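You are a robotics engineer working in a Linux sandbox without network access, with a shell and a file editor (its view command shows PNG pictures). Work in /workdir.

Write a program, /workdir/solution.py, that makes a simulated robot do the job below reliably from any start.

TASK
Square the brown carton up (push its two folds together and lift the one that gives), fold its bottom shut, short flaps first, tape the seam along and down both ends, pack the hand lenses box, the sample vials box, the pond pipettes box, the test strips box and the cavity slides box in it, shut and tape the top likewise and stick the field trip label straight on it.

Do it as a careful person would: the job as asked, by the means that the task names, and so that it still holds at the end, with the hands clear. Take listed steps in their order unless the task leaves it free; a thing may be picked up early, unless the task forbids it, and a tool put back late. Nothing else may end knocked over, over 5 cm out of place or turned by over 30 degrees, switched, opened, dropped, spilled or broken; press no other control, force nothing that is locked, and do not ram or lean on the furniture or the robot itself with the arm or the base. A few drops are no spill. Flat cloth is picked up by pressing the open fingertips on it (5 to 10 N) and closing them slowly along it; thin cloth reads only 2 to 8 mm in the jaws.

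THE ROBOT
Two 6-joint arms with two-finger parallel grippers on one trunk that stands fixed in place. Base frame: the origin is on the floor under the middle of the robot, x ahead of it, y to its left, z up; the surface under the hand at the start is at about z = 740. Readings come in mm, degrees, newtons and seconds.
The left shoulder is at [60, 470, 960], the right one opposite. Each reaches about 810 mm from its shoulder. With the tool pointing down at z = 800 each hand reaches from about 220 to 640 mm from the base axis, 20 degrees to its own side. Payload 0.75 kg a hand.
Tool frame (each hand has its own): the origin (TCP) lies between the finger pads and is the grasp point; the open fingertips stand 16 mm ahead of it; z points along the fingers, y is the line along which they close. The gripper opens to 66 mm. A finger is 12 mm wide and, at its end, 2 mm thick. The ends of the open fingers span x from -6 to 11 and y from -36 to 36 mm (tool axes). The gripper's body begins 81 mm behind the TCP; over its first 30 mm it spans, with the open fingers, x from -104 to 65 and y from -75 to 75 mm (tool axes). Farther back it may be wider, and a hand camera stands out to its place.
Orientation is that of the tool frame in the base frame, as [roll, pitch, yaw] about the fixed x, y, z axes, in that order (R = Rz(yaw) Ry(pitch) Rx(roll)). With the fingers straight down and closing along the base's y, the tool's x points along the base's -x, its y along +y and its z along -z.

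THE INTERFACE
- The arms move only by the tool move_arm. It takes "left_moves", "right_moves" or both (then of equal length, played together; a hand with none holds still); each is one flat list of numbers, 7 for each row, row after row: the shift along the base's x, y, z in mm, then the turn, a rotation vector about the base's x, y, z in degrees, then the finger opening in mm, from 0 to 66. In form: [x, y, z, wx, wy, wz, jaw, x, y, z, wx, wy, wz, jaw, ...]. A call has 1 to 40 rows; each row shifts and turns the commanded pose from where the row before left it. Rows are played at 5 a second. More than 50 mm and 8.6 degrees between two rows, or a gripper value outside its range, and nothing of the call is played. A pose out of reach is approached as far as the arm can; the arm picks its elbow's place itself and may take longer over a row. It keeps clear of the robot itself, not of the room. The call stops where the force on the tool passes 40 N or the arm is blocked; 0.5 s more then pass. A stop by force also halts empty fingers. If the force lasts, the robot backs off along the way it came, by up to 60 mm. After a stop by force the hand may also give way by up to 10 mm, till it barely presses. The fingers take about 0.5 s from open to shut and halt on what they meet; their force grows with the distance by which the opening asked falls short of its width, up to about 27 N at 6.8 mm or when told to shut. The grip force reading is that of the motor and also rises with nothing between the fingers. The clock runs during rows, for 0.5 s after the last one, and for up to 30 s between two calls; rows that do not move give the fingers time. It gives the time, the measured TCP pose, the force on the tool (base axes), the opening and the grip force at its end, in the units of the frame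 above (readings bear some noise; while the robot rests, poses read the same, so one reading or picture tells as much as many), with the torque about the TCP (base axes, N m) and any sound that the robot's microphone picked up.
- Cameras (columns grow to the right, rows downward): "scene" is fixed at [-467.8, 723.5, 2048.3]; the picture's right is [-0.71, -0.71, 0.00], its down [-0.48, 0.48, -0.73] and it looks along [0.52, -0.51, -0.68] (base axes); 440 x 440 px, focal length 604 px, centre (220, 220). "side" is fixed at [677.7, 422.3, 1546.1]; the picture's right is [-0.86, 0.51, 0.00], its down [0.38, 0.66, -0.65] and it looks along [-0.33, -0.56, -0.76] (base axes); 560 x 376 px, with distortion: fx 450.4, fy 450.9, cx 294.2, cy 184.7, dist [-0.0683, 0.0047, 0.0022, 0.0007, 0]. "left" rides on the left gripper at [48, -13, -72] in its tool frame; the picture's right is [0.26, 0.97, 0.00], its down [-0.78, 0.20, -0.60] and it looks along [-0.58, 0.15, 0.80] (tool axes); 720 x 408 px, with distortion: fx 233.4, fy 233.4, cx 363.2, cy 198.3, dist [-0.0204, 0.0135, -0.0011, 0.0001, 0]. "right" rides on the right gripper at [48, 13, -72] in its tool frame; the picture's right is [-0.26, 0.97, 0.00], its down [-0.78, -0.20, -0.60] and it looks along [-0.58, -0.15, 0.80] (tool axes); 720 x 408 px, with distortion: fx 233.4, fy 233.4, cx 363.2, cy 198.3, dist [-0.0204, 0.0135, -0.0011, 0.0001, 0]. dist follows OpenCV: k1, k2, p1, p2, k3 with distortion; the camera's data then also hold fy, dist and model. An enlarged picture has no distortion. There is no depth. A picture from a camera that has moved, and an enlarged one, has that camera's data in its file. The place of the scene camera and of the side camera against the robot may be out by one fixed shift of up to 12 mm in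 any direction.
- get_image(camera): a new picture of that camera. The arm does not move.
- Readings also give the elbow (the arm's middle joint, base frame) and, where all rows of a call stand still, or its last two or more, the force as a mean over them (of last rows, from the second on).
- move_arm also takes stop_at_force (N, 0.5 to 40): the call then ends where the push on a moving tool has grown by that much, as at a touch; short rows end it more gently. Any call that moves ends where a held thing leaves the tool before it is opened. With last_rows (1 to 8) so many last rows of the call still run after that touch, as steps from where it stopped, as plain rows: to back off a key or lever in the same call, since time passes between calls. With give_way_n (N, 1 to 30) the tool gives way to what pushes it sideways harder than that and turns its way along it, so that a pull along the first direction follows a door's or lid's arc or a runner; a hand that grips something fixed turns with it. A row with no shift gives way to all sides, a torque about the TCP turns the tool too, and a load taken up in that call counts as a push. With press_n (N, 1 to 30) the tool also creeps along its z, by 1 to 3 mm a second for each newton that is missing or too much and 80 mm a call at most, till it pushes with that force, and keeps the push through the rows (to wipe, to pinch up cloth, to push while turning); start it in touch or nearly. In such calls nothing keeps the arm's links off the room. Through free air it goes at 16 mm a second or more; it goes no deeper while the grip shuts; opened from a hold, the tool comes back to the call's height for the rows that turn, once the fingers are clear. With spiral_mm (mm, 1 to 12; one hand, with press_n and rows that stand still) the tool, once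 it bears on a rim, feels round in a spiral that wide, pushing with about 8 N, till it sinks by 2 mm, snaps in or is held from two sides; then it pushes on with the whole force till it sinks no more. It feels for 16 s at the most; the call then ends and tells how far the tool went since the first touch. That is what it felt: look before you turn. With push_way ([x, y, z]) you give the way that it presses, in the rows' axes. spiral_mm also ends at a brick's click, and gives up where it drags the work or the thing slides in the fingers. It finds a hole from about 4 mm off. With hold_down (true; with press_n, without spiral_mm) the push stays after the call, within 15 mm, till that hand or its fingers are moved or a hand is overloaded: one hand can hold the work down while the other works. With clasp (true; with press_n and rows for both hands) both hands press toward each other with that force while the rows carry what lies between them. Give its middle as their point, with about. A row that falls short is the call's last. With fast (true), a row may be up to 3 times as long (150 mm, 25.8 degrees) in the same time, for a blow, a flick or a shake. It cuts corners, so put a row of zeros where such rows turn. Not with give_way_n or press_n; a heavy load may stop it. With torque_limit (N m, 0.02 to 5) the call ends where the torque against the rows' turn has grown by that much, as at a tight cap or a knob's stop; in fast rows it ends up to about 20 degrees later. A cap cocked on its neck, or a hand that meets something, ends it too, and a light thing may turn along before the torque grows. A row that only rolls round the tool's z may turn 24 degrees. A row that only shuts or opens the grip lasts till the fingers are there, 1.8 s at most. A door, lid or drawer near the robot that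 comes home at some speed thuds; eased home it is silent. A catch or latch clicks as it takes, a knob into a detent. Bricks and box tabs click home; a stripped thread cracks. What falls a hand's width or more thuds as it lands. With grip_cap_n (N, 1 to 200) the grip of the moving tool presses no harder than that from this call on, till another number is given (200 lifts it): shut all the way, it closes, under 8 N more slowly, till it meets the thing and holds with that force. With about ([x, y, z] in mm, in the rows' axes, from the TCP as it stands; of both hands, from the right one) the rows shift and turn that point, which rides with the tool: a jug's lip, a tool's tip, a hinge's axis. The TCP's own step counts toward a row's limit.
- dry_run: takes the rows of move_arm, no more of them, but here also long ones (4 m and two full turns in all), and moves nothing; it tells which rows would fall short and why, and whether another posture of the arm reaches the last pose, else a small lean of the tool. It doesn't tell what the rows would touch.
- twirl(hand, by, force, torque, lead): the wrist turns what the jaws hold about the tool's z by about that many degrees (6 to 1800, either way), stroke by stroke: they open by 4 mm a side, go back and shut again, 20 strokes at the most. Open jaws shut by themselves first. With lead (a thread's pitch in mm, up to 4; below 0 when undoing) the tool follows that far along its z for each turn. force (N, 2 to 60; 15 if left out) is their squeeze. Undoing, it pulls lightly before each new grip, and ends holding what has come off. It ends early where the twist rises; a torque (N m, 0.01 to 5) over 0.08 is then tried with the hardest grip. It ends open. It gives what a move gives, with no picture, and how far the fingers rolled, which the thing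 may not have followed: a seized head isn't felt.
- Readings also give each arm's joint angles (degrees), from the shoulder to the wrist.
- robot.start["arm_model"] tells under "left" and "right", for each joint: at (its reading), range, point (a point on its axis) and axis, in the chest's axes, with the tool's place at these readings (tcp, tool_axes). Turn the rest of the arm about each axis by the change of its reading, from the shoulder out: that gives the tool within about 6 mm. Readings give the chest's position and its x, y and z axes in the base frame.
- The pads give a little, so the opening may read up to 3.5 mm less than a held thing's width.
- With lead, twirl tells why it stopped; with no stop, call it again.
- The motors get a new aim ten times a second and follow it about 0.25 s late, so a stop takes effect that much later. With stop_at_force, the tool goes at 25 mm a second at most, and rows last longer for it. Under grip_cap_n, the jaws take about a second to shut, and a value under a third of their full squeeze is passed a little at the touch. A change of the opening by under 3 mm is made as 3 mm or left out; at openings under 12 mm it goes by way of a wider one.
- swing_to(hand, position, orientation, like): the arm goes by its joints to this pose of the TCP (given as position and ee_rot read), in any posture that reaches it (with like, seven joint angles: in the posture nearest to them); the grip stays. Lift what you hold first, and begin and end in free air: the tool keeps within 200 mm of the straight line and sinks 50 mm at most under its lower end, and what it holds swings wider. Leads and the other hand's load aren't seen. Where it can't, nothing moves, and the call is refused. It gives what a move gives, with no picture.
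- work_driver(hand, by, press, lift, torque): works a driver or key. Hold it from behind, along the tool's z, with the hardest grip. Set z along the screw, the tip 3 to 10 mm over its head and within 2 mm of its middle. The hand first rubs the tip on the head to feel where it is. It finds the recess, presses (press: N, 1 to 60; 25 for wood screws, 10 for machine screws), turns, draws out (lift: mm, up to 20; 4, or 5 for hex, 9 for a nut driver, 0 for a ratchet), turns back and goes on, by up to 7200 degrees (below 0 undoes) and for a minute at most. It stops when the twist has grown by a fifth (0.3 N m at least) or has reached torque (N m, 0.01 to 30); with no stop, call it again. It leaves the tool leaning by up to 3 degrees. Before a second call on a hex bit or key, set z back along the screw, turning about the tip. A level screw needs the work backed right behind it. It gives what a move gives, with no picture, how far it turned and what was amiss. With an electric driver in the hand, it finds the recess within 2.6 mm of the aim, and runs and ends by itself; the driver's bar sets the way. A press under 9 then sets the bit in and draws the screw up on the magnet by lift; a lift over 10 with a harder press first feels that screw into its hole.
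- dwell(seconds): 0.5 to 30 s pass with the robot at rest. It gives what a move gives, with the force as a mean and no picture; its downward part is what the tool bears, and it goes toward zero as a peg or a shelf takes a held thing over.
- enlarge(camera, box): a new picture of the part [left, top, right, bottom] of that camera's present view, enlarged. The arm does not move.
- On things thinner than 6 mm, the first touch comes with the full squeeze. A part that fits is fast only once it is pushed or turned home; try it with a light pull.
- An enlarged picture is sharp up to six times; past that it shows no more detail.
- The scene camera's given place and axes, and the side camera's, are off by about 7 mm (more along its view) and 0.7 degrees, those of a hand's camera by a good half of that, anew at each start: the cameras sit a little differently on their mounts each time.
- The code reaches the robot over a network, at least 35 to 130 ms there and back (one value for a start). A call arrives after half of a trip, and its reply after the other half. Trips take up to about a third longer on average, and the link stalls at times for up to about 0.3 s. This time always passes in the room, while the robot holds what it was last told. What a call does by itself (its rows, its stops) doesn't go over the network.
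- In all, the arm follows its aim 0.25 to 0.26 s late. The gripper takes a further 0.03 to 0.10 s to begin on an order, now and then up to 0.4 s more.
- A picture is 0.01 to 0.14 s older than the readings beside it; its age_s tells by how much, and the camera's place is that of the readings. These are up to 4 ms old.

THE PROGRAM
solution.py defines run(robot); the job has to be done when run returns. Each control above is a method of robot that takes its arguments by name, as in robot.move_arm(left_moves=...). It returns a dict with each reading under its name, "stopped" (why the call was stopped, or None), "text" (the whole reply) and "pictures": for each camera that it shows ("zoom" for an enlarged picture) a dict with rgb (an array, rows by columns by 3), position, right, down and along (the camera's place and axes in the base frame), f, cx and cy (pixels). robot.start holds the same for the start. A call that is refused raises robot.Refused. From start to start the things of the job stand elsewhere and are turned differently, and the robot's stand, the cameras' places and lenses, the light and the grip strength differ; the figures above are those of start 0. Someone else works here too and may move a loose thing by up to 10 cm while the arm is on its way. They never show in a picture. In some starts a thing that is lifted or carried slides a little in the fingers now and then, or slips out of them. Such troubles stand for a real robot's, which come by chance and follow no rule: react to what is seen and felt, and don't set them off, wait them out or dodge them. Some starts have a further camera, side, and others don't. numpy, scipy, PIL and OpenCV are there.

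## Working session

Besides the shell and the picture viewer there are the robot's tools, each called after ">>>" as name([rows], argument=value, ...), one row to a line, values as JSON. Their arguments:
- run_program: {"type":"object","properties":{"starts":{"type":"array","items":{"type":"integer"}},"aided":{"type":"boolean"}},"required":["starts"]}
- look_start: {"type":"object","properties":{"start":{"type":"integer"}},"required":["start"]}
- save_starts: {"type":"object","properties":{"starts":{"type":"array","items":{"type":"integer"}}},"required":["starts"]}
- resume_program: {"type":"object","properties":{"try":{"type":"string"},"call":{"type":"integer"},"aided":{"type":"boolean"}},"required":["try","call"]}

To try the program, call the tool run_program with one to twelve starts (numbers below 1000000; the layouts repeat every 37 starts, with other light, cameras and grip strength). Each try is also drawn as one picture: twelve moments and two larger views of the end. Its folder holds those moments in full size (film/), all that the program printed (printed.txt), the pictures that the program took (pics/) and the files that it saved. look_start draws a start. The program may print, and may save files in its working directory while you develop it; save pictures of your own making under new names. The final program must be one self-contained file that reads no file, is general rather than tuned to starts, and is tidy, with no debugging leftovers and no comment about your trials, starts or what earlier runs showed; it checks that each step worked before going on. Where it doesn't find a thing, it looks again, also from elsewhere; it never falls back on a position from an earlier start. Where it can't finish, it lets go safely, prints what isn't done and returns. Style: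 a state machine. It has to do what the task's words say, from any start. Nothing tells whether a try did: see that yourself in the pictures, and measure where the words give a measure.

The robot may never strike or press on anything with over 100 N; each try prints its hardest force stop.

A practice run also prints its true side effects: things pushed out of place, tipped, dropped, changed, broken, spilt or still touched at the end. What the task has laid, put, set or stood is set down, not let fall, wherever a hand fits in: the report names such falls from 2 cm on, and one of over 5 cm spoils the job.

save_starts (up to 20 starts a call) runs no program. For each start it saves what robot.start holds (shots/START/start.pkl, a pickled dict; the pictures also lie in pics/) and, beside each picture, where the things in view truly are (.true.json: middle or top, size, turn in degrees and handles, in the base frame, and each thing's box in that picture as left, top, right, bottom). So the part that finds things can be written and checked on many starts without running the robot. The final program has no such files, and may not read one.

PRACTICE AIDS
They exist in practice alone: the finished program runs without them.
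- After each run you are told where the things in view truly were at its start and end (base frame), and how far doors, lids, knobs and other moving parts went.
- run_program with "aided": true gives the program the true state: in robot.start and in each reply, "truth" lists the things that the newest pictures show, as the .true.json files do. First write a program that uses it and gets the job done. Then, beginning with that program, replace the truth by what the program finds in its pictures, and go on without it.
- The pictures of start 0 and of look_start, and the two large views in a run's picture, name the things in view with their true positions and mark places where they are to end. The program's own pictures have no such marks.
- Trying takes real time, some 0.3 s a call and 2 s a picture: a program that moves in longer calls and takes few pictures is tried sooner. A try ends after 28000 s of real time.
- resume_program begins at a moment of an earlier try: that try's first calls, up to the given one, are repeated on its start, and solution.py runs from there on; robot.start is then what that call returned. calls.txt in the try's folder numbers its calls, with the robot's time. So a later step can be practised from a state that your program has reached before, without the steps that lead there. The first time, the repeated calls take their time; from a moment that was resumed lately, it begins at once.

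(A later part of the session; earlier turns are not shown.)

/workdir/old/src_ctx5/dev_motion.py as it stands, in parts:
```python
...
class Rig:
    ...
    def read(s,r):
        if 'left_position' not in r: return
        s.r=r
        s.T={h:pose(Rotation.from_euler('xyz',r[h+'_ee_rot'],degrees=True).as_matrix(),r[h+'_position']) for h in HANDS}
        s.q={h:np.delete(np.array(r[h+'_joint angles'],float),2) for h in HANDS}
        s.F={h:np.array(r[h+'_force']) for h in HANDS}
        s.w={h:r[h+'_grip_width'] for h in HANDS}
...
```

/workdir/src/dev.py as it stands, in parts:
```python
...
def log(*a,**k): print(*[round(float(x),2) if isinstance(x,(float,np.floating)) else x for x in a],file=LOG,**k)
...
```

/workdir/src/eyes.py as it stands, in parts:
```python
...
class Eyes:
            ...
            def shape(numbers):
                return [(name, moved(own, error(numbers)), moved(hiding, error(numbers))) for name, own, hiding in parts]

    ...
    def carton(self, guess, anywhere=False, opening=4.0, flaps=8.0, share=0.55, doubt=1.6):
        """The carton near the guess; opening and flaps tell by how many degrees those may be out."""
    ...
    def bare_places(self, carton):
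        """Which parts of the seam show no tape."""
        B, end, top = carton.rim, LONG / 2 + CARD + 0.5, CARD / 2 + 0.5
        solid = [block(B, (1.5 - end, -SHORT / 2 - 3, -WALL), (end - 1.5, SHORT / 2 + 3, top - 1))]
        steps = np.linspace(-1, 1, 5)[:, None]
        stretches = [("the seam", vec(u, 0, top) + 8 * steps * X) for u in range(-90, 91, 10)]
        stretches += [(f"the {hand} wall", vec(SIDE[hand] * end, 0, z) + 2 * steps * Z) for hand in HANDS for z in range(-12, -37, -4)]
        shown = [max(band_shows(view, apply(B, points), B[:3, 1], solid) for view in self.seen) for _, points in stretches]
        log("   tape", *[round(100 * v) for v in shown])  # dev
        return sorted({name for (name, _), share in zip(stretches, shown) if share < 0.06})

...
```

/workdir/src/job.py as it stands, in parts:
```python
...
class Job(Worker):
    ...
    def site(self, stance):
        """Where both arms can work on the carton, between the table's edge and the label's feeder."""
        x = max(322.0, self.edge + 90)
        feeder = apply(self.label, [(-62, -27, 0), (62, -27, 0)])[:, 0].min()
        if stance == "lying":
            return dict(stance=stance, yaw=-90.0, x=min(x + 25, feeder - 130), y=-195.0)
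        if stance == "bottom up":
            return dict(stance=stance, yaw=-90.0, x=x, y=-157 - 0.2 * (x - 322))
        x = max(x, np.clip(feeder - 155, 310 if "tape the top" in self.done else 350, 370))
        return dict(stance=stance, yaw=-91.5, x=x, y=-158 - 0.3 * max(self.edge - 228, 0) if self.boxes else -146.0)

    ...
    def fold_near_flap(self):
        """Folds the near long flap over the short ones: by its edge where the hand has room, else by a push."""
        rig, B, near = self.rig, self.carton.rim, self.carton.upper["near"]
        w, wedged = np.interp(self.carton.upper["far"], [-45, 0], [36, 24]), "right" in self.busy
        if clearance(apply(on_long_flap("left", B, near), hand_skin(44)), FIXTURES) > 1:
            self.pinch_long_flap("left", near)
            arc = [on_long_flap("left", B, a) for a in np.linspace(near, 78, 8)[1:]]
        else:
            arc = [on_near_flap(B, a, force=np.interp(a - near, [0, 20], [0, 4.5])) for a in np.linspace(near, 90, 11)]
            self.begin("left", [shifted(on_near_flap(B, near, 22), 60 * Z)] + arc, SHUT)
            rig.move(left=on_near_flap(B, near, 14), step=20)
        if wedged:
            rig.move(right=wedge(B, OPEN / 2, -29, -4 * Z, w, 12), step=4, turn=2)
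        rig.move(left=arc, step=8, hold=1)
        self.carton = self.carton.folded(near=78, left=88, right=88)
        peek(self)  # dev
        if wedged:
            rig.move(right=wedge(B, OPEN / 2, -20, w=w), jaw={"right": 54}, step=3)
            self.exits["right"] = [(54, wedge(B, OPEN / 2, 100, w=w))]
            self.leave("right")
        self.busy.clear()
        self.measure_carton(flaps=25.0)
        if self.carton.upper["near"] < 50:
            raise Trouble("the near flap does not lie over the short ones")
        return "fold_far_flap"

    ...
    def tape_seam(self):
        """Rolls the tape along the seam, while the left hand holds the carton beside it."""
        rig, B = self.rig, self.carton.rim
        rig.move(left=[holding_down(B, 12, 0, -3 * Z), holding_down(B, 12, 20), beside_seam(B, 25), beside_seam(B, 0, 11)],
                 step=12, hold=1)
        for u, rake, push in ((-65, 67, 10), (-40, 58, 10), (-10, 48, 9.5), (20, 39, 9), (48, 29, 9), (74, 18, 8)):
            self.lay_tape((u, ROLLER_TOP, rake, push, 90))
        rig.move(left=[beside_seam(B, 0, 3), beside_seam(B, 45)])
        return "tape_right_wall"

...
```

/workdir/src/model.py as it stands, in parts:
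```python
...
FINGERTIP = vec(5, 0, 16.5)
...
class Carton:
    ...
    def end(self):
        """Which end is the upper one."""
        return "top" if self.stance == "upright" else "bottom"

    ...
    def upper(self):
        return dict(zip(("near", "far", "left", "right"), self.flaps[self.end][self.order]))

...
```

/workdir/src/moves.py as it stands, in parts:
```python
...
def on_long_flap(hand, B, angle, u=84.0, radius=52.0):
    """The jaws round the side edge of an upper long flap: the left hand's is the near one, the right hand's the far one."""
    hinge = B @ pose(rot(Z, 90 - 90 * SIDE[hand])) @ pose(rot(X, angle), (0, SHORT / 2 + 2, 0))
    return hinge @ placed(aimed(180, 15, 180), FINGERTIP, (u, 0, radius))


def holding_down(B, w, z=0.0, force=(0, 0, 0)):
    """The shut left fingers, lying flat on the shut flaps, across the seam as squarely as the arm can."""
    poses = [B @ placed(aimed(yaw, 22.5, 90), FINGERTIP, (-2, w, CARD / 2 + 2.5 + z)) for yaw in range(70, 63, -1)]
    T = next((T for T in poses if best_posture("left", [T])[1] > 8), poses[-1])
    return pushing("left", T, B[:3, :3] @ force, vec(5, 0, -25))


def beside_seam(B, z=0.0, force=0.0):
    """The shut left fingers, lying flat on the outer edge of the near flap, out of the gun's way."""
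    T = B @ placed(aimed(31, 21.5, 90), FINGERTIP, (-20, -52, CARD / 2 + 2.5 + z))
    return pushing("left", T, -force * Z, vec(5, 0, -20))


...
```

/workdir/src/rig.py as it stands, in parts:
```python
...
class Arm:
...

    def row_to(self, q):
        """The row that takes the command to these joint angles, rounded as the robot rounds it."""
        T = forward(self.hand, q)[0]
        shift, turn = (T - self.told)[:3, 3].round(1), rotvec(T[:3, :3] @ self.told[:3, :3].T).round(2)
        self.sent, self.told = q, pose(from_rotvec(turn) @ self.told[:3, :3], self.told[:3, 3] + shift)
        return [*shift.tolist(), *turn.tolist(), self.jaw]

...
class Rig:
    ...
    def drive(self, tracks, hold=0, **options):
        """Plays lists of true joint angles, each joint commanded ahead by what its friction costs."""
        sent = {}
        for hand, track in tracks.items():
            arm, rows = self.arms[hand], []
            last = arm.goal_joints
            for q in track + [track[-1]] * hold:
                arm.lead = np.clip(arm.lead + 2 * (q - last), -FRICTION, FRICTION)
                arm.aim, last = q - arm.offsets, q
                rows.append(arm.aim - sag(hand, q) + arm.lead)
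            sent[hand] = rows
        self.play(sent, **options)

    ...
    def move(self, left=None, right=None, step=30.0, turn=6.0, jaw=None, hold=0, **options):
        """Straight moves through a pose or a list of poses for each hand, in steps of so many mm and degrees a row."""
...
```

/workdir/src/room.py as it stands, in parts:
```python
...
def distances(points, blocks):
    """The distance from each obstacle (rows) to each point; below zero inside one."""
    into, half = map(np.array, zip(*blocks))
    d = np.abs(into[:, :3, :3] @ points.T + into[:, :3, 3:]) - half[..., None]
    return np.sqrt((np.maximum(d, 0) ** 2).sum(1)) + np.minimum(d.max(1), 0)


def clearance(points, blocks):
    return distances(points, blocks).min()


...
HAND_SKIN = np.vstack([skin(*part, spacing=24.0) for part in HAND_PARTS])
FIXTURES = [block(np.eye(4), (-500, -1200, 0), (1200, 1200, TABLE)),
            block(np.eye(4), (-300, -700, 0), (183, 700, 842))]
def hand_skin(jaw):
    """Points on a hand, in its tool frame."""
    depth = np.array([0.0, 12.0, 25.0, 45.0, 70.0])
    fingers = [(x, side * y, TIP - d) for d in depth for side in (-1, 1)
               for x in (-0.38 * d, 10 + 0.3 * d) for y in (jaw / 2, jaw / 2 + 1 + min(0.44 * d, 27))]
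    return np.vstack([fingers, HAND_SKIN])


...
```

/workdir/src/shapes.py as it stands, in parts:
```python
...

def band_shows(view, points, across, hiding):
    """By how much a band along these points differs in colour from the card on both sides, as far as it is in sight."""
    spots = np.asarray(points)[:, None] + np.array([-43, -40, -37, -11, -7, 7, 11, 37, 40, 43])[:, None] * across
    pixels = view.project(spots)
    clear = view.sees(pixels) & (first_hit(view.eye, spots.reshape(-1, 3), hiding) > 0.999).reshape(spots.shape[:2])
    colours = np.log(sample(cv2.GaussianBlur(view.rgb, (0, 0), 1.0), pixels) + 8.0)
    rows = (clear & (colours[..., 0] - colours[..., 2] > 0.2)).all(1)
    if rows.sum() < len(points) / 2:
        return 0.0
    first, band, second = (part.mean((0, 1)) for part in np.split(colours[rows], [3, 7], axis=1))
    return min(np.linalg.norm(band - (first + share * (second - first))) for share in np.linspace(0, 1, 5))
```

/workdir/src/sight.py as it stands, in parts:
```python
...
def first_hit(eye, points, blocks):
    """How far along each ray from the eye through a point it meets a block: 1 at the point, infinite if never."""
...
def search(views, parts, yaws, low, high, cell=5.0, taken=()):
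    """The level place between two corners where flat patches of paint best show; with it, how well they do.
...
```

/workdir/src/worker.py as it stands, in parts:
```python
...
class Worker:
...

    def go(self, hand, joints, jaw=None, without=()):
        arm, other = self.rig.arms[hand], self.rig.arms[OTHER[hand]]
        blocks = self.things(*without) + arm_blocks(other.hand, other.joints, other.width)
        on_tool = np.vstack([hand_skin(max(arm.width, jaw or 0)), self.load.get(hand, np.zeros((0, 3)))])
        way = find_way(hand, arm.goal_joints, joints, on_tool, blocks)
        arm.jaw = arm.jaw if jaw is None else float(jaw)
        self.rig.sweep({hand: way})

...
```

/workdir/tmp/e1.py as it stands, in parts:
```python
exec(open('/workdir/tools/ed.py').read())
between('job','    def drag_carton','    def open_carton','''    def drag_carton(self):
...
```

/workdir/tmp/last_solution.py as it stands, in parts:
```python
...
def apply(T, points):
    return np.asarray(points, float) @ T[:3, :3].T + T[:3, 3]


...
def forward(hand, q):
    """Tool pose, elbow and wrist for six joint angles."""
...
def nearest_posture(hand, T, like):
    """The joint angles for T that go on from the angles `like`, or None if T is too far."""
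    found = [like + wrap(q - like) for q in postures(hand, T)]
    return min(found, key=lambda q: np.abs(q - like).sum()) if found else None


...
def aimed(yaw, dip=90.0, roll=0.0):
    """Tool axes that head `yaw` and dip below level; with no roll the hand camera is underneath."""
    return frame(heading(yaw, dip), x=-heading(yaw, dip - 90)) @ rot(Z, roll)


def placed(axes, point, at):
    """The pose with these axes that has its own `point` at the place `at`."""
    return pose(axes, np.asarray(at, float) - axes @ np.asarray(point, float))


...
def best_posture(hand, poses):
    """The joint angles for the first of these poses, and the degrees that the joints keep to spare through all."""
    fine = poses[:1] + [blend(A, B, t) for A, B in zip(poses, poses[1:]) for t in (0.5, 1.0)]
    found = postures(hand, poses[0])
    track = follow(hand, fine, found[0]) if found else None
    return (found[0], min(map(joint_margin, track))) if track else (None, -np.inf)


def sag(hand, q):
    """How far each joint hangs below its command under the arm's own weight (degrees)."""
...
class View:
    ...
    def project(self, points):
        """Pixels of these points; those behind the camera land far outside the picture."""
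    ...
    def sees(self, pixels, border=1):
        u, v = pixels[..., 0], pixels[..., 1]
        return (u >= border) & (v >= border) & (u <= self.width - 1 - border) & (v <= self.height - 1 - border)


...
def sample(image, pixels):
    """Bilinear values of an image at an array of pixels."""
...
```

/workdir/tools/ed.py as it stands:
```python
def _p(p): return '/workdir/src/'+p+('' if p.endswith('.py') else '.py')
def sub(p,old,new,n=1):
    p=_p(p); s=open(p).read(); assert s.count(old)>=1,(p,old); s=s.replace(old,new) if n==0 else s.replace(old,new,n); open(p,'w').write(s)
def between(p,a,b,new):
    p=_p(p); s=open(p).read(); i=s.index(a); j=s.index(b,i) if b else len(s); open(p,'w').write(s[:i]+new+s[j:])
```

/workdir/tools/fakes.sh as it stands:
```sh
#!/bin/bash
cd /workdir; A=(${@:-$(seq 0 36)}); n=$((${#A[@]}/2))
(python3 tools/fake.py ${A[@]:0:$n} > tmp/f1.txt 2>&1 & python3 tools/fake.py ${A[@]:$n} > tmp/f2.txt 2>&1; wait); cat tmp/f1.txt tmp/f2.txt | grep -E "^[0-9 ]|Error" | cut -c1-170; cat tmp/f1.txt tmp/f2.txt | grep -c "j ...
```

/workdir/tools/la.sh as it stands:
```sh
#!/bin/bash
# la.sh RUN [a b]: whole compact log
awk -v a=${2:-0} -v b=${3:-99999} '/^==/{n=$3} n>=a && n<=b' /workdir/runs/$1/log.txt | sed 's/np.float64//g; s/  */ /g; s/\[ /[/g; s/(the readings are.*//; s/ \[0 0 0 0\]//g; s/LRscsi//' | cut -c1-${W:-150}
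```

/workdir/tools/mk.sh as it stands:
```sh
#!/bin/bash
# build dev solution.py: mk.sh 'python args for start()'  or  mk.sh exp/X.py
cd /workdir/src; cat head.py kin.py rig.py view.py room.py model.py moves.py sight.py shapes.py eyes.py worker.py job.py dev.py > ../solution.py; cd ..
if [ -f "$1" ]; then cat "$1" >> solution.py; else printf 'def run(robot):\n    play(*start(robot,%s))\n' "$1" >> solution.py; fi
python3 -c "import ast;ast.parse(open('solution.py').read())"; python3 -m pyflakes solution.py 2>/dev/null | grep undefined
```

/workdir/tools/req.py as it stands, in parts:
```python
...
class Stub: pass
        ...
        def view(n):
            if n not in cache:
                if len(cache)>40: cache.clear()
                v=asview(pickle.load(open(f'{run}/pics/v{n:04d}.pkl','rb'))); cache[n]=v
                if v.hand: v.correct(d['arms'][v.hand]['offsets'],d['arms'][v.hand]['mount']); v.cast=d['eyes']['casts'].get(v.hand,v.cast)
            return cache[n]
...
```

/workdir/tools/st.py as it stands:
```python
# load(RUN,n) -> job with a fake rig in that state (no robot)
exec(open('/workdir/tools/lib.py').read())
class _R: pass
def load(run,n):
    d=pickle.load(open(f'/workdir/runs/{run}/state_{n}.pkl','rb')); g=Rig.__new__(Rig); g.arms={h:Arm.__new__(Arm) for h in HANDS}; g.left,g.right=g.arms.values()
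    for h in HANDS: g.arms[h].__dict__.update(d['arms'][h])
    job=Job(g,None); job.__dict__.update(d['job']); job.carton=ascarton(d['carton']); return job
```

View /workdir/tmp/a.png

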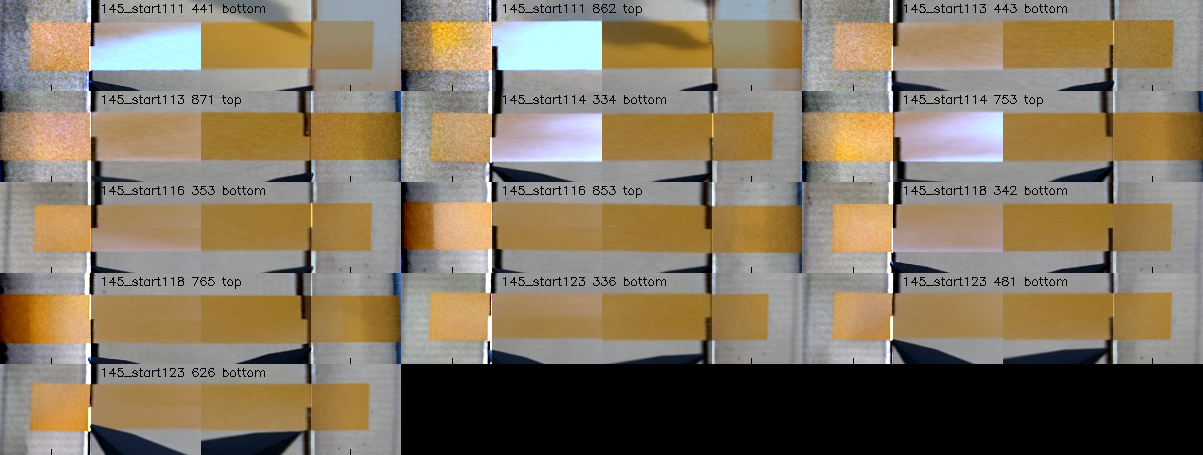

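View /workdir/tmp/b.png

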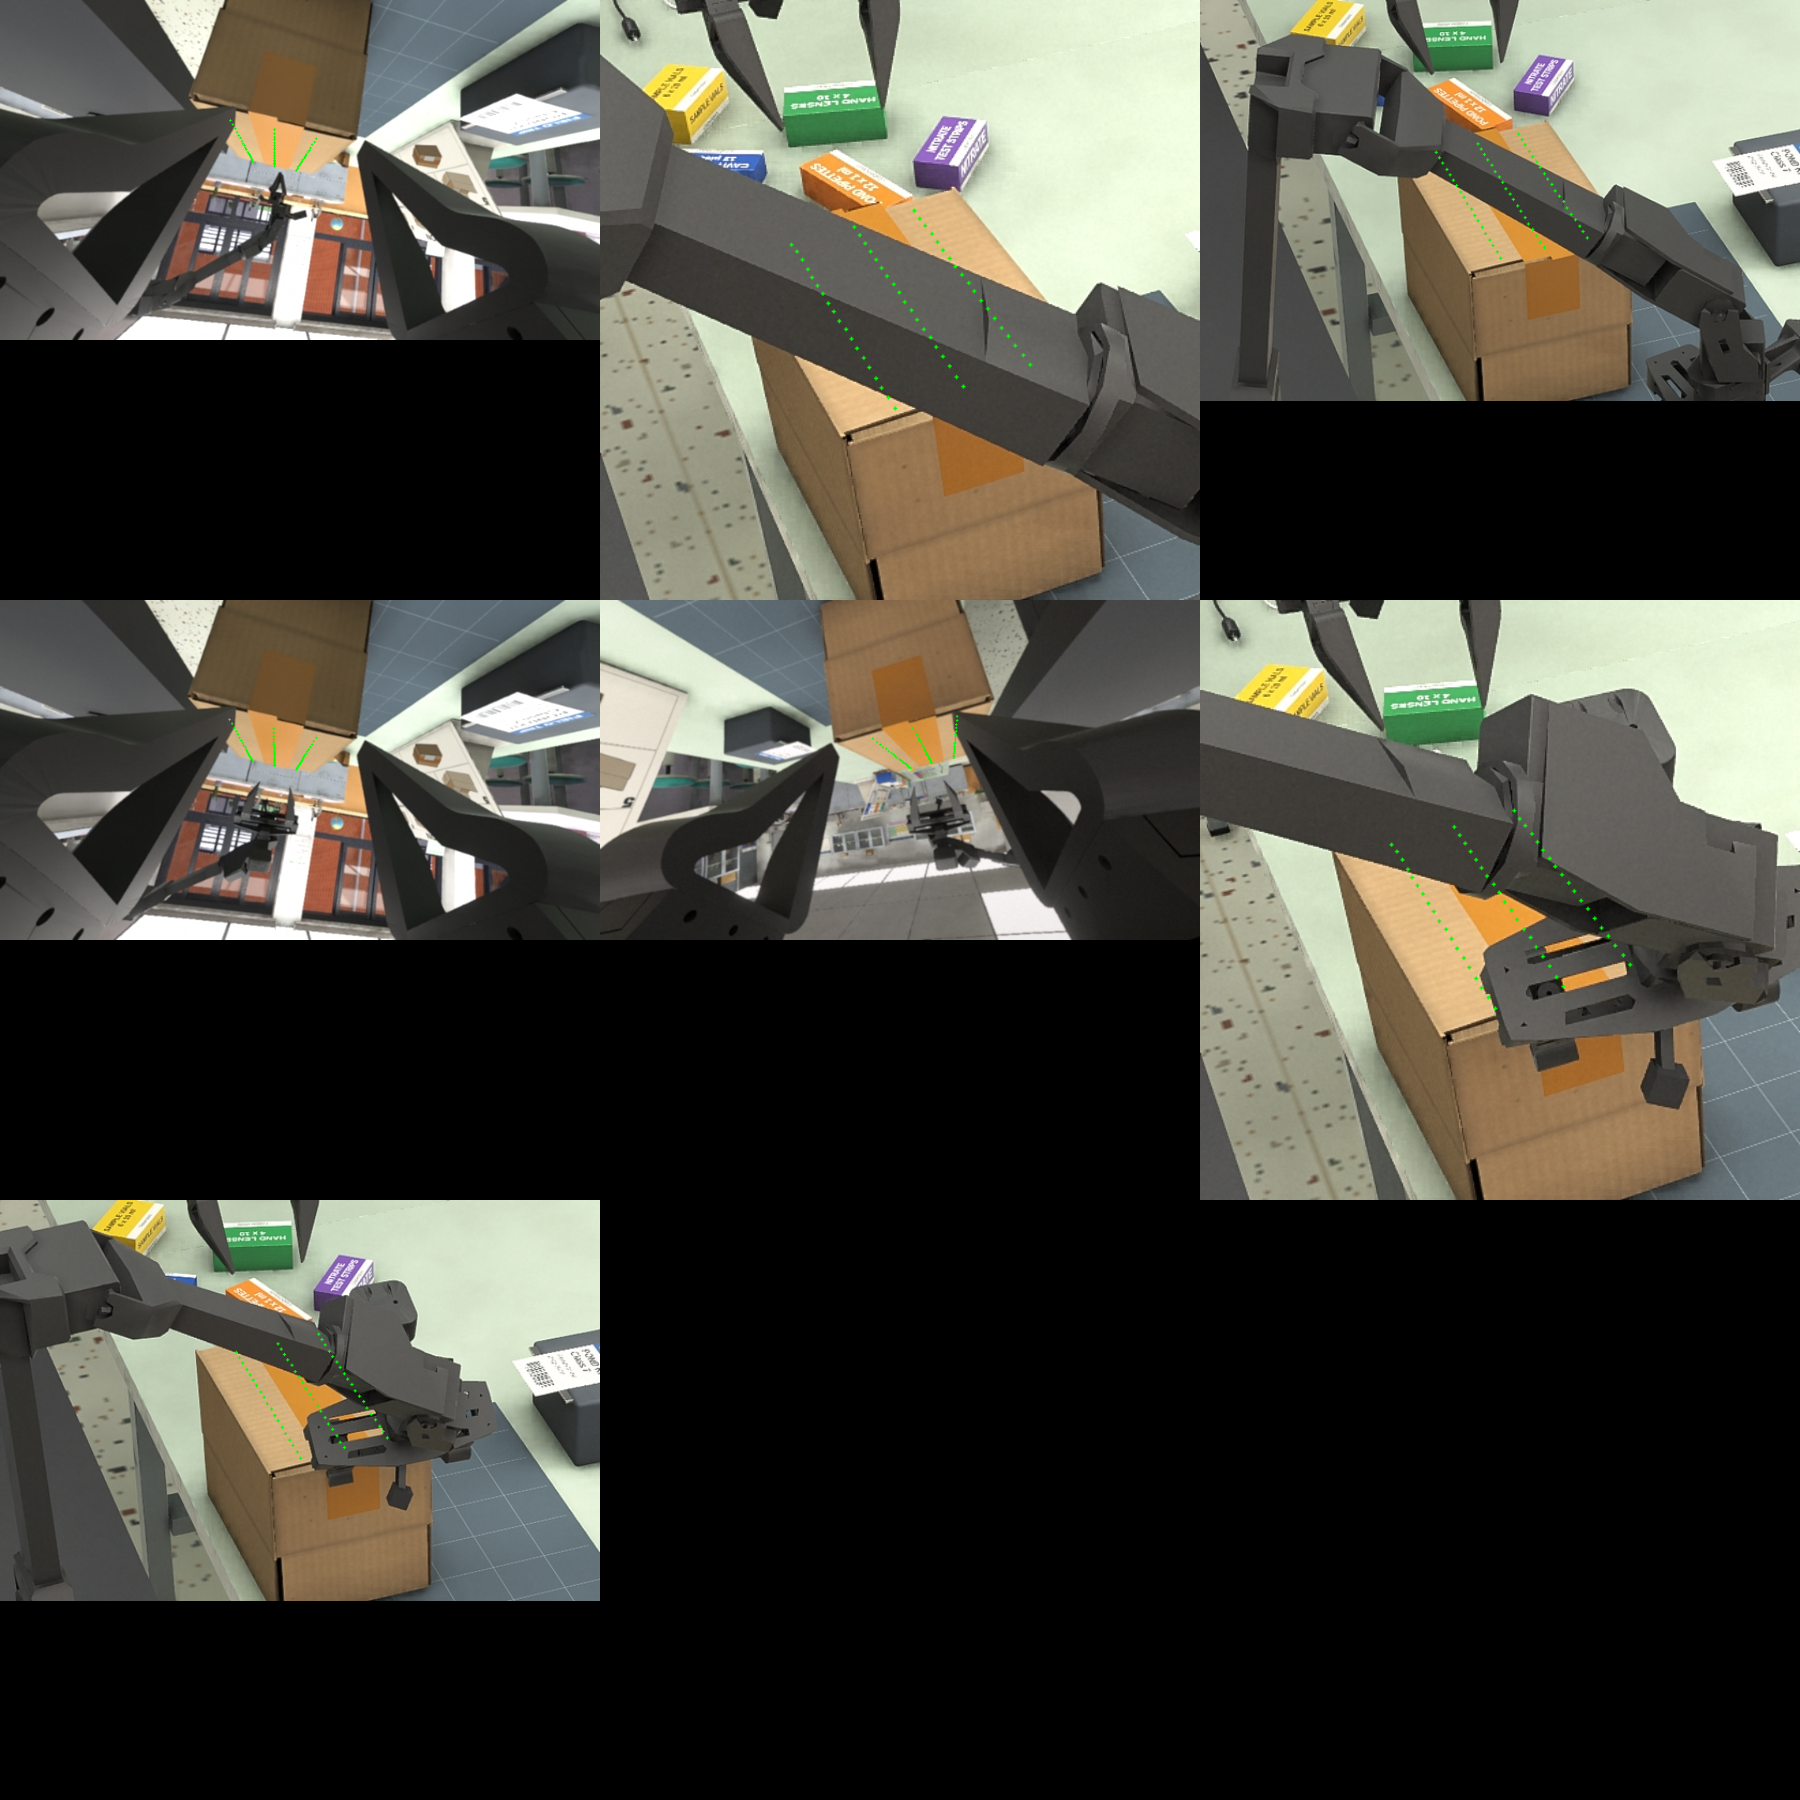

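```bash
cd /workdir; W=200 tools/la.sh 145_start123 626 730 | grep -v "^ [hsptc][a-z]* [a-z]* *#" | head -30; W=200 tools/la.sh 145_start116 360 600 | grep -B6 -A3 TROUBLE; cat > tmp/r3.py <<'EOF'
exec(open('/workdir/tools/st.py').read())
import glob,re
np.set_printoptions(precision=1,suppress=True,linewidth=200)
for f in sorted(glob.glob('/workdir/runs/14*/log.txt')):
    run=f.split('/')[-2]; L=open(f).read()
    for m in re.finditer(r'== tape_seam (\d+).*\n(.*)',L):
        j=load(run,m[1]); B=j.carton.rim; a=j.rig.left
        T=beside_seam(B,0,11); q=nearest_posture('left',T,a.goal_joints); s=q-a.offsets-sag('left',q)
        P,e,w=forward('left',s)
        pts=apply(P,HAND_SKIN); d=distances(pts,FIXTURES[1:])[0]
        sh=re.search(r'body; short by ([\d.]+)',m[2])
        if d.min()<8 or sh: print(run[4:],j.carton.end[:3],round(d.min(),1),HAND_SKIN[d.argmin()],pts[d.argmin()],'tail',apply(P,(-104,0,-105)),a.offsets,sh[1] if sh else '')
EOF
python3 tmp/r3.py
```

```text
== turn_upright 626 t0
 C #634  280 0.69 d1.1 bo [354.6 -148.6 -81. 91.3] [95 87 90 90] | err [3.7 6.3 -0.3 3.8] [90 90 90 90] 
 C #647  259 0.92 d0.9 up [365.1 -166.8 -91.7 87.4] [9 0 7 -5] | err [0.8 4.5 -0.1 -0.1] [1 -1 0 0] 
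== splay_flaps 647 t0
 C #653  338 0.83 d0.9 up [365.1 -167.3 -91.7 87.4] [3 0 8 0] | err [0.8 3.8 -0.2 -0.1] [1 -1 0 0] 
 C #660  376 0.83 d0.8 up [365. -159.7 -91.3 87.2] [3 0 -24 -38] | err [0.2 3.1 -0. -0.3] [1 -1 -28 -38] 
 tight way right 0.24
 C #666  415 0.82 d1.1 up [366.5 -158.4 -91.2 86.9] [1 0 -30 -38] | err [1.9 4.4 0.1 -0.6] [1 -1 -28 -38] 
 C #673  499 0.84 d0.8 up [364.8 -154.2 -89.7 87.2] [-37 -50 -29 -37] | err [1.1 4.6 -0.1 -0.3] [-37 -48 -28 -38] 
== pack_boxes 673 t0
 relay 0 0
== bring_back 673 t0
 C #679  309 0.93 d0.8 up [364.1 -155.5 -89.7 88. ] [-37 -50 -23 -27] | err [0.3 3.2 -0. 0.5] [-37 -48 -28 -38] 
 C #691  276 0.90 d0.9 up [371.9 -168.1 -92.8 88.2] [-37 -50 -31 -32] | err [-0. 4.3 -0.1 0.7] [-37 -48 -28 -38] 
== take_stock 691 t0
 C #700 Lscsi 336 0.87 d1.5 up [373. -167. -92.9 87. ] [-37 -49 -26 -37] | err [1. 5.2 -0.2 -0.5] [-37 -48 -26 -38] 
 C #706  476 0.80 d0.8 up [372.4 -168.7 -93.1 87. ] [-36 -52 -25 -38] | err [0.4 3.8 -0.4 -0.5] [-37 -48 -28 -38] 
== splay_flaps 723 t0
== pack_boxes 723 t0
 relay 2.5 8
 pick hand lenses [-0.2 1.5 -1.5]
 put hand lenses [-0.1 0.7 -1.9]
 pick hand lenses [-0.3 -0.7 -0.5]
 C #754 Lscsi 332 0.82 d1.1 up [369.4 -170.8 -92.8 88.2] [-36 -53 -24 -37] | err [-2.5 1.6 -0.1 0.7] [-37 -48 -28 -37] 
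 put hand lenses [0.2 -1.3 -2. ]
 C #765  400 0.82 d0.9 up [372.9 -170.3 -92.7 87.4] [-37 -50 -26 -37] | err [0.9 2. -0.1 -0.1] [-37 -48 -28 -37] 
 shows hand lenses 0.0 0.81 0.87 0.97
 PEEK 766 Bb=90 Bt=-37 Bw=92 Fb=90 Ft=-48 Lb=90 Lt=-28 Lw=88 hand[-38. -2.2 -69. ]t0
 C #393  326 0.93 d0.7 up [343.6 -149.5 -91.4 88.4] [1 2 -32 -35] | err [3.6 -0.3 0.5 1. ] [1 -1 -29 -39] 
 C #400  391 0.83 d0.8 up [343.1 -142. -90.9 87.8] [-39 -50 -30 -36] | err [1.4 2. 0.3 0.4] [-39 -48 -29 -39] 
== pack_boxes 400 t0
 relay 0 5
 hand lenses #405 Lscsi 180 0.97 d0.7 [508.7 231.2 756. 151.7] | err [0.1 -0.3 0. 0.5] 
 pick hand lenses [3.1 -2.4 11.6]
!! TROUBLE pack_boxes 409 the fingers have landed on the hand lenses box
 PEEK 410 Bt=-39 Fb=90 Ft=-48 Lb=90 Lt=-29 Lw=87 Rt=-39 Rw=87
== take_stock 410 t0
 C #417 Lscsi 319 0.87 d1.2 up [341.1 -142.4 -91.5 86.8] [-39 -49 -30 -37] | err [-0.8 1.4 -0.2 -0.6] [-39 -48 -30 -39] 
--
 relay 0 8
 sample vials #486 Lscsi 179 0.96 d0.8 [269.2 389.2 757. 159.8] | err [-0.9 -1.6 0. 0.6] 
 pick sample vials [-1. 0.4 -1.4]
 held #492 L 74 0.95 d1.6 [-2.6 -1.3 1.6 0. 0. 0. ] | true [-4.5 -2.5 1.6] 1
 put sample vials [-1. 0.4 -1.5]
 sample vials #499 Lscsi 133 0.99 d0.7 [267.2 83.9 757. -95.3] | err [0.2 -1. 0. 0.5] 
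!! TROUBLE pack_boxes 499 the right hand cannot take the sample vials box
 PEEK 500 Bb=90 Bt=-39 Bw=93 Fb=90 Ft=-48 Lb=90 Lt=-29 Lw=87 hand[-39. -2.4 -69. ]t0
== take_stock 500 t0
 C #507 Lscsi 319 0.83 d1.2 up [341.4 -142.7 -91.4 86.5] [-40 -49 -31 -37] | err [-0.4 1.2 -0.1 -0.9] [-39 -48 -31 -39] 
start106 top 6.4 [-110.  -25.  -92.] [170.2 -82.9 848.4] tail [172.9 -77.5 876.6] [ 1.   0.2 -0.3 -1.1 -2.2  2.4] 
start108 top 0.3 [-110.  -25.  -92.] [145.9 -82.8 842.3] tail [148.4 -78.5 870.6] [-1.1  0.  -0.1  1.5 -0.6  2.9] 
start110 top 3.2 [ -35.  -70. -105.] [186.2 -20.8 816.1] tail [148.6 -77.8 886.7] [ 1.   0.   0.2 -2.2  0.3 -4.4] 
start75 top 3.7 [-110.  -25.  -92.] [151.4 -85.5 845.7] tail [155.  -80.8 873.9] [ 0.3 -0.1  0.1 -0.2 -0.1  1.3] 
start78 top -0.3 [-110.  -25.  -92.] [157.9 -71.7 841.7] tail [161.  -67.2 870. ] [ 0.7 -0.1 -0.6  0.2 -1.2  2.2] 
start78 top -0.1 [-110.  -25.  -92.] [165.4 -64.7 841.9] tail [168.7 -60.3 870.1] [ 0.7 -0.1 -0.6  0.2 -1.2  2.2] 
start78 top -0.2 [-110.  -25.  -92.] [166.  -67.7 841.8] tail [169.3 -63.4 870.1] [ 0.7 -0.1 -0.6  0.2 -1.2  2.2] 
start80 top 3.9 [-110.  -25.  -92.] [155.5 -83.  845.9] tail [158.8 -77.9 874.1] [ 0.5 -0.3  0.1  0.4 -1.4  0.9] 
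start86 top -8.3 [-110.  -25.  -92.] [133.  -95.1 833.7] tail [134.7 -91.4 862.2] [-2.9 -0.8  0.5  7.9 -1.2  0.9] 8.0
start91 top 2.1 [-110.  -25.  -92.] [137.3 -84.6 844.1] tail [142.  -80.7 872.2] [-0.5 -0.2  0.2  0.6  2.3  0. ] 
start92 top 0.1 [-110.  -25.  -92.] [142.7 -73.1 842.1] tail [147.  -69.  870.3] [-1.3 -0.6  0.3  2.6  0.6 -0.8] 
start113 top -2.4 [-110.  -25.  -92.] [155.6 -82.7 839.6] tail [158.3 -78.6 868. ] [-0.3 -0.  -0.7  1.5 -0.7  2.4] 
start116 top 0.5 [-110.  -25.  -92.] [133.3 -82.1 842.5] tail [135.3 -77.6 870.9] [-1.1 -0.3  0.6  1.7 -1.3  3.5] 
start118 top 4.9 [-73.3 -25.  -92. ] [184.1 -69.6 846.7] tail [157.9 -82.9 876.2] [-0.6 -0.3  0.1 -0.2  1.7 -2.4] 
start123 top -8.4 [-110.  -25.  -92.] [139.9 -90.8 833.6] tail [141.7 -87.3 862.1] [-2.8 -0.6  0.4  7.8 -1.2  1.2] 10.0
start123 top -8.5 [-110.  -25.  -92.] [140.5 -90.3 833.5] tail [142.3 -86.8 862.1] [-2.8 -0.6  0.4  7.8 -1.2  1.2] 10.0
start123 top -8.6 [-110.  -25.  -92.] [140.7 -91.2 833.4] tail [142.6 -87.7 862. ] [-2.8 -0.6  0.4  7.8 -1.2  1.2] 10.0
start123 top -7.2 [-110.  -25.  -92.] [139.7 -70.7 834.8] tail [141.6 -67.1 863.3] [-2.8 -0.6  0.4  7.8 -1.2  1.2] 12.0
```

```bash
cd /workdir; cat > tmp/e.py <<'EOF'
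exec(open('/workdir/tools/ed.py').read())
between('shapes','def band_shows(',None,'''def band_shows(view, points, across, hiding, sides=(-1, 1)):
    """By how much a band along these points differs in colour from the card on these sides; 0 if it is out of sight."""
    spots = np.asarray(points)[:, None] + np.outer(sides, (7, 11, 37, 40, 43)).reshape(-1, 1) * across
    pixels = view.project(spots)
    clear = view.sees(pixels) & (first_hit(view.eye, spots.reshape(-1, 3), hiding) > 0.999).reshape(spots.shape[:2])
    colours = np.log(sample(cv2.GaussianBlur(view.rgb, (0, 0), 1.0), pixels) + 8.0)
    rows = (clear & (colours[..., 0] - colours[..., 2] > 0.2)).all(1)
    if rows.sum() < len(points) / 2:
        return 0.0
    strips = colours[rows].mean(0).reshape(len(sides), 5, 3)
    band, card = strips[:, :2].mean((0, 1)), strips[:, 2:].mean(1)
    return min(np.linalg.norm(band - beside) for beside in np.linspace(card[0], card[-1], 5)) * len(sides) / 2
''')
sub('eyes','''        shown = [max(band_shows(view, apply(B, points), B[:3, 1], solid) for view in self.seen) for _, points in stretches]
''','''
        def contrast(points):
            return (max(band_shows(view, points, B[:3, 1], solid) for view in self.seen)
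                    or max(band_shows(view, points, B[:3, 1], solid, [side]) for view in self.seen for side in (-1, 1)))

        shown = [contrast(apply(B, points)) for _, points in stretches]
''')
sub('moves','''def beside_seam(B, z=0.0, force=0.0):''','''def beside_seam(B, dip, z=0.0, force=0.0):''')
sub('moves','''placed(aimed(31, 21.5, 90), FINGERTIP''','''placed(aimed(31, dip, 90), FINGERTIP''')
sub('job','''        rig.move(left=[holding_down(B, 12, 0, -3 * Z), holding_down(B, 12, 20), beside_seam(B, 25), beside_seam(B, 0, 11)],
                 step=12, hold=1)''','''        dip = next((dip for dip in (21.5, 23.5, 25.5, 27.5) if self.clear_of_body("left", beside_seam(B, dip, 0, 11))), 29.5)
        log("   dip", dip)  # dev
        rig.move(left=[holding_down(B, 12, 0, -3 * Z), holding_down(B, 12, 20), beside_seam(B, dip, 25), beside_seam(B, dip, 0, 11)],
                 step=12, hold=1)''')
sub('job','[beside_seam(B, 0, 3), beside_seam(B, 45)]','[beside_seam(B, dip, 0, 3), beside_seam(B, dip, 45)]')
sub('job','''        if clearance(apply(on_long_flap("left", B, near), hand_skin(44)), FIXTURES) > 1:''','''        pinch = on_long_flap("left", B, near)
        if clearance(apply(pinch, hand_skin(44)), FIXTURES) > 1 and self.clear_of_body("left", pinch):''')
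sub('worker','''    def go(self, hand''','''    def clear_of_body(self, hand, T):
        """Whether the robot, which goes by its motors' readings, takes a hand at this pose to be clear of its body."""
        q = best_posture(hand, [T])[0]
        return q is not None and clearance(apply(forward(hand, self.rig.arms[hand].command(q))[0], HAND_SKIN), FIXTURES) > 1

    def go(self, hand''')
sub('rig','''    def row_to(self, q):''','''    def command(self, q):
        """The joint angles to command for these true ones."""
        return q - self.offsets - sag(self.hand, q)

    def row_to(self, q):''')
sub('rig','rows.append(arm.aim - sag(hand, q) + arm.lead)','rows.append(arm.command(q) + arm.lead)')
sub('job','y=-158 - 0.3 * max(self.edge - 228, 0)','y=-163 - 0.24 * max(self.edge - 228, 0)')
EOF
python3 tmp/e.py; python3 tools/req.py '1[34]*' tape 2>&1 | awk '/^##/{r=$2} /tape /{m=999; for(i=2;i<=NF;i++) if($i+0==$i && $i<m) m=$i; if(m<14 || r~/start123/) print r, m, $0}' | cut -c1-200
cat > tmp/r3.py <<'EOF'
exec(open('/workdir/tools/st.py').read())
import glob,re
np.set_printoptions(precision=1,suppress=True,linewidth=200)
for f in sorted(glob.glob('/workdir/runs/14*/log.txt')):
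    run=f.split('/')[-2]; L=open(f).read(); out=[]
    for m in re.finditer(r'== tape_seam (\d+)',L):
        j=load(run,m[1]); B=j.carton.rim
        out.append(next((dip for dip in (21.5, 23.5, 25.5, 27.5) if j.clear_of_body("left", beside_seam(B, dip, 0, 11))), 29.5))
    for m in re.finditer(r'== fold_near_flap (\d+).*\n(.*)\n(.*)',L):
        j=load(run,m[1]); B=j.carton.rim; p=on_long_flap("left", B, j.carton.upper['near']); q=best_posture('left',[p])[0]
        out.append((j.carton.end[0],round(clearance(apply(p, hand_skin(44)), FIXTURES)),round(clearance(apply(forward('left', j.rig.left.command(q))[0], HAND_SKIN), FIXTURES)),'SHORT' if 'body' in m[2]+m[3] else ''))
    print(run,*out)
EOF
python3 tmp/r3.py
```

```text
134_start19 12    tape 54 59 60 61 60 60 60 62 64 64 65 66 67 72 76 76 76 76 16 12 13 13 13 13 13 14 53 53 54 55 55 54 54
139_start60 13    tape 81 82 80 79 77 77 77 76 75 75 73 74 75 75 76 77 69 69 62 16 16 14 13 13 13 13 56 56 57 59 62 64 65
141_start107 13    tape 35 37 50 54 57 57 57 55 67 76 76 76 77 77 14 13 14 16 51 20 20 20 20 20 20 19 44 49 50 51 53 54 54
141_start78 1    tape 78 78 76 74 73 72 71 71 71 71 72 72 72 71 71 71 71 71 72 22 12 3 3 1 13 19 64 65 63 62 61 63 66
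144_start84 1    tape 80 77 78 77 76 76 75 73 44 47 50 53 56 59 61 58 52 54 56 1 1 2 1 1 2 13 72 71 71 72 74 75 74
144_start91 3    tape 53 52 52 52 52 52 53 55 57 59 61 63 65 66 66 56 32 37 47 40 33 28 6 3 6 30 40 43 46 50 54 61 64
145_start123 18    tape 21 39 46 48 49 49 49 50 52 54 56 53 50 52 32 31 31 39 36 18 18 18 18 18 18 18 38 44 48 46 48 53 51
145_start123 16    tape 30 39 43 45 47 48 46 43 44 62 75 75 68 32 33 33 32 39 39 19 18 17 16 16 16 16 40 40 50 62 51 54 55
145_start123 22    tape 27 31 34 64 68 76 75 76 75 75 75 75 74 67 34 32 31 40 40 27 25 25 24 23 23 22 46 55 58 57 57 59 60
140_start62
141_start106 21.5 21.5 ('b', 51, 65, '') ('t', 13, 27, '')
141_start107 21.5 21.5 ('b', 47, 72, '') ('t', 11, 42, '')
141_start108 21.5 23.5 ('b', 49, 52, '') ('t', 15, 13, '')
141_start110 21.5 21.5 ('b', 49, 58, '') ('t', 3, 14, '')
141_start75 21.5 21.5 ('b', 49, 58, '') ('t', 10, 18, '')
141_start78 21.5 23.5 23.5 ('b', 62, 70, '') ('t', 19, 27, '')
142_start78 23.5
144_start80 21.5 21.5 ('b', 50, 59, '') ('t', 10, 19, '')
144_start84 21.5 21.5 21.5 ('b', 44, 62, '') ('t', 9, 26, '')
144_start86 21.5 27.5 ('b', 91, 79, '') ('t', 21, 3, '')
144_start89 21.5 21.5 ('b', 52, 55, '') ('t', 18, 20, '')
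144_start91 21.5 21.5 ('b', 45, 48, '') ('t', 12, 12, '')
144_start92 21.5 23.5 ('b', 50, 47, '') ('t', 8, 1, 'SHORT') ('t', 54, 57, '')
145_start111 21.5 21.5 ('b', 44, 58, '') ('t', 19, 40, '')
145_start113 21.5 23.5 ('b', 45, 49, '') ('t', 14, 15, '')
145_start114 21.5 21.5 ('b', 46, 51, '') ('t', 15, 25, '')
145_start116 21.5 23.5 ('b', 43, 50, '') ('t', -4, -3, '')
145_start118 21.5 21.5 ('b', 52, 51, '') ('t', 15, 14, '')
145_start123 21.5 21.5 21.5 27.5 27.5 27.5 27.5 ('b', 92, 81, '') ('t', 25, 7, '')
```

```bash
cd /workdir; sed -i 's/HAND_SKIN), FIXTURES) > 1$/HAND_SKIN), FIXTURES) > 2/' src/worker.py; grep -n "FIXTURES) > " src/*.py; tools/fakes.sh 2>&1 | tail -3; tools/mk.sh "'145_start123',1086,halt=3,peek=1"
```

```text
src/job.py:668:        if clearance(apply(pinch, hand_skin(44)), FIXTURES) > 1 and self.clear_of_body("left", pinch):
src/worker.py:37:        return q is not None and clearance(apply(forward(hand, self.rig.arms[hand].command(q))[0], HAND_SKIN), FIXTURES) > 2
7 pulled hand lenses [491.9  90.5]
37
```

>>> resume_program(try="145_start123", call=1086, aided=true)

```text
start 123: the program ran to its end; ended at 1604 s after 116 calls; force stops 0; side effects: none; picture: runs/146_start123/film.png
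truly, at the start (base frame, mm): brown carton middle [397.0, -173.0, 743.0], turned -74.0 degrees; hand lenses box middle [373.0, 65.0, 756.0], turned 18.0 degrees; brown carton inside top [359.0, -184.0, 815.0], turned -74.0 degrees; sample vials box middle [575.0, 70.0, 757.0], turned 123.0 degrees; pond pipettes box middle [431.0, 216.0, 754.0], turned 109.0 degrees; test strips box middle [524.0, 245.0, 753.0], turned 51.0 degrees; cavity slides box middle [332.0, 171.0, 751.0], turned -12.0 degrees; field trip label middle [650.0, -77.0, 815.0], turned -91.0 degrees; brown carton left wall middle [388.0, -139.0, 750.0], turned to 2.0 degrees (shut 90.0, open 0.0); brown carton back wall middle [436.0, -307.0, 752.0], turned to 178.0 degrees (shut 90.0, open 0.0); brown carton front bottom flap middle [319.0, -195.0, 743.0], turned to 0.0 degrees (shut 90.0, open 0.0); brown carton left bottom flap middle [313.0, -161.0, 750.0], turned to 0.0 degrees (shut 90.0, open 0.0); brown carton back bottom flap middle [358.0, -330.0, 752.0], turned to 0.0 degrees (shut 90.0, open 0.0); brown carton front top flap middle [475.0, -150.0, 743.0], turned to 0.0 degrees (shut 90.0, open 0.0); brown carton left top flap middle [462.0, -118.0, 750.0], turned to 0.0 degrees (shut 90.0, open 0.0); brown carton back top flap middle [514.0, -285.0, 752.0], turned to 0.0 degrees (shut 90.0, open 0.0)
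truly, at the end (base frame, mm): brown carton middle [448.0, -174.0, 789.0], turned -95.0 degrees; hand lenses box middle [386.0, -134.0, 764.0], turned 175.0 degrees; brown carton inside top [376.0, -168.0, 749.0], turned -95.0 degrees; sample vials box middle [376.0, -204.0, 765.0], turned 175.0 degrees; pond pipettes box middle [374.0, -169.0, 796.0], turned 173.0 degrees; test strips box middle [364.0, -118.0, 794.0], turned 175.0 degrees; cavity slides box middle [358.0, -223.0, 794.0], turned 174.0 degrees; field trip label middle [406.0, -173.0, 837.0], turned -4.0 degrees; brown carton right top flap middle [369.0, -242.0, 831.0], turned to 89.8 degrees (shut 90.0, open 0.0); brown carton back top flap middle [340.0, -171.0, 834.0], turned to 90.2 degrees (shut 90.0, open 0.0); brown carton right wall middle [367.0, -278.0, 789.0], turned to 87.4 degrees (shut 90.0, open 0.0); brown carton back wall middle [304.0, -168.0, 789.0], turned to 92.6 degrees (shut 90.0, open 0.0); brown carton front top flap middle [412.0, -171.0, 835.0], turned to 89.9 degrees (shut 90.0, open 0.0); brown carton left top flap middle [383.0, -100.0, 831.0], turned to 89.8 degrees (shut 90.0, open 0.0); brown carton back bottom flap middle [340.0, -171.0, 743.0], turned to 90.0 degrees (shut 90.0, open 0.0); brown carton front bottom flap middle [412.0, -171.0, 743.0], turned to 90.0 degrees (shut 90.0, open 0.0)
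truly, parts that move: brown carton left wall turns from 90 (shut) to 0 (open) degrees: 2 at the start, 2 to 135 on the way, 87.4 at the end; brown carton back wall turns from 90 (shut) to 0 (open) degrees: 178 at the start, 45 to 178 on the way, 92.6 at the end; brown carton front bottom flap turns from 90 (shut) to 0 (open) degrees: 0 at the start, -4.5 to 90.4 on the way, 90 at the end; brown carton left bottom flap turns from 90 (shut) to 0 (open) degrees: 0 at the start, 0 to 105.2 on the way, 89.7 at the end; brown carton back bottom flap turns from 90 (shut) to 0 (open) degrees: 0 at the start, -6.3 to 90.1 on the way, 90 at the end; brown carton front top flap turns from 90 (shut) to 0 (open) degrees: 0 at the start, -95.5 to 89.9 on the way, 89.9 at the end; brown carton left top flap turns from 90 (shut) to 0 (open) degrees: 0 at the start, -57.9 to 109.1 on the way, 89.8 at the end; brown carton back top flap turns from 90 (shut) to 0 (open) degrees: 0 at the start, -74.1 to 90.4 on the way, 90.2 at the end
The job is done.
```

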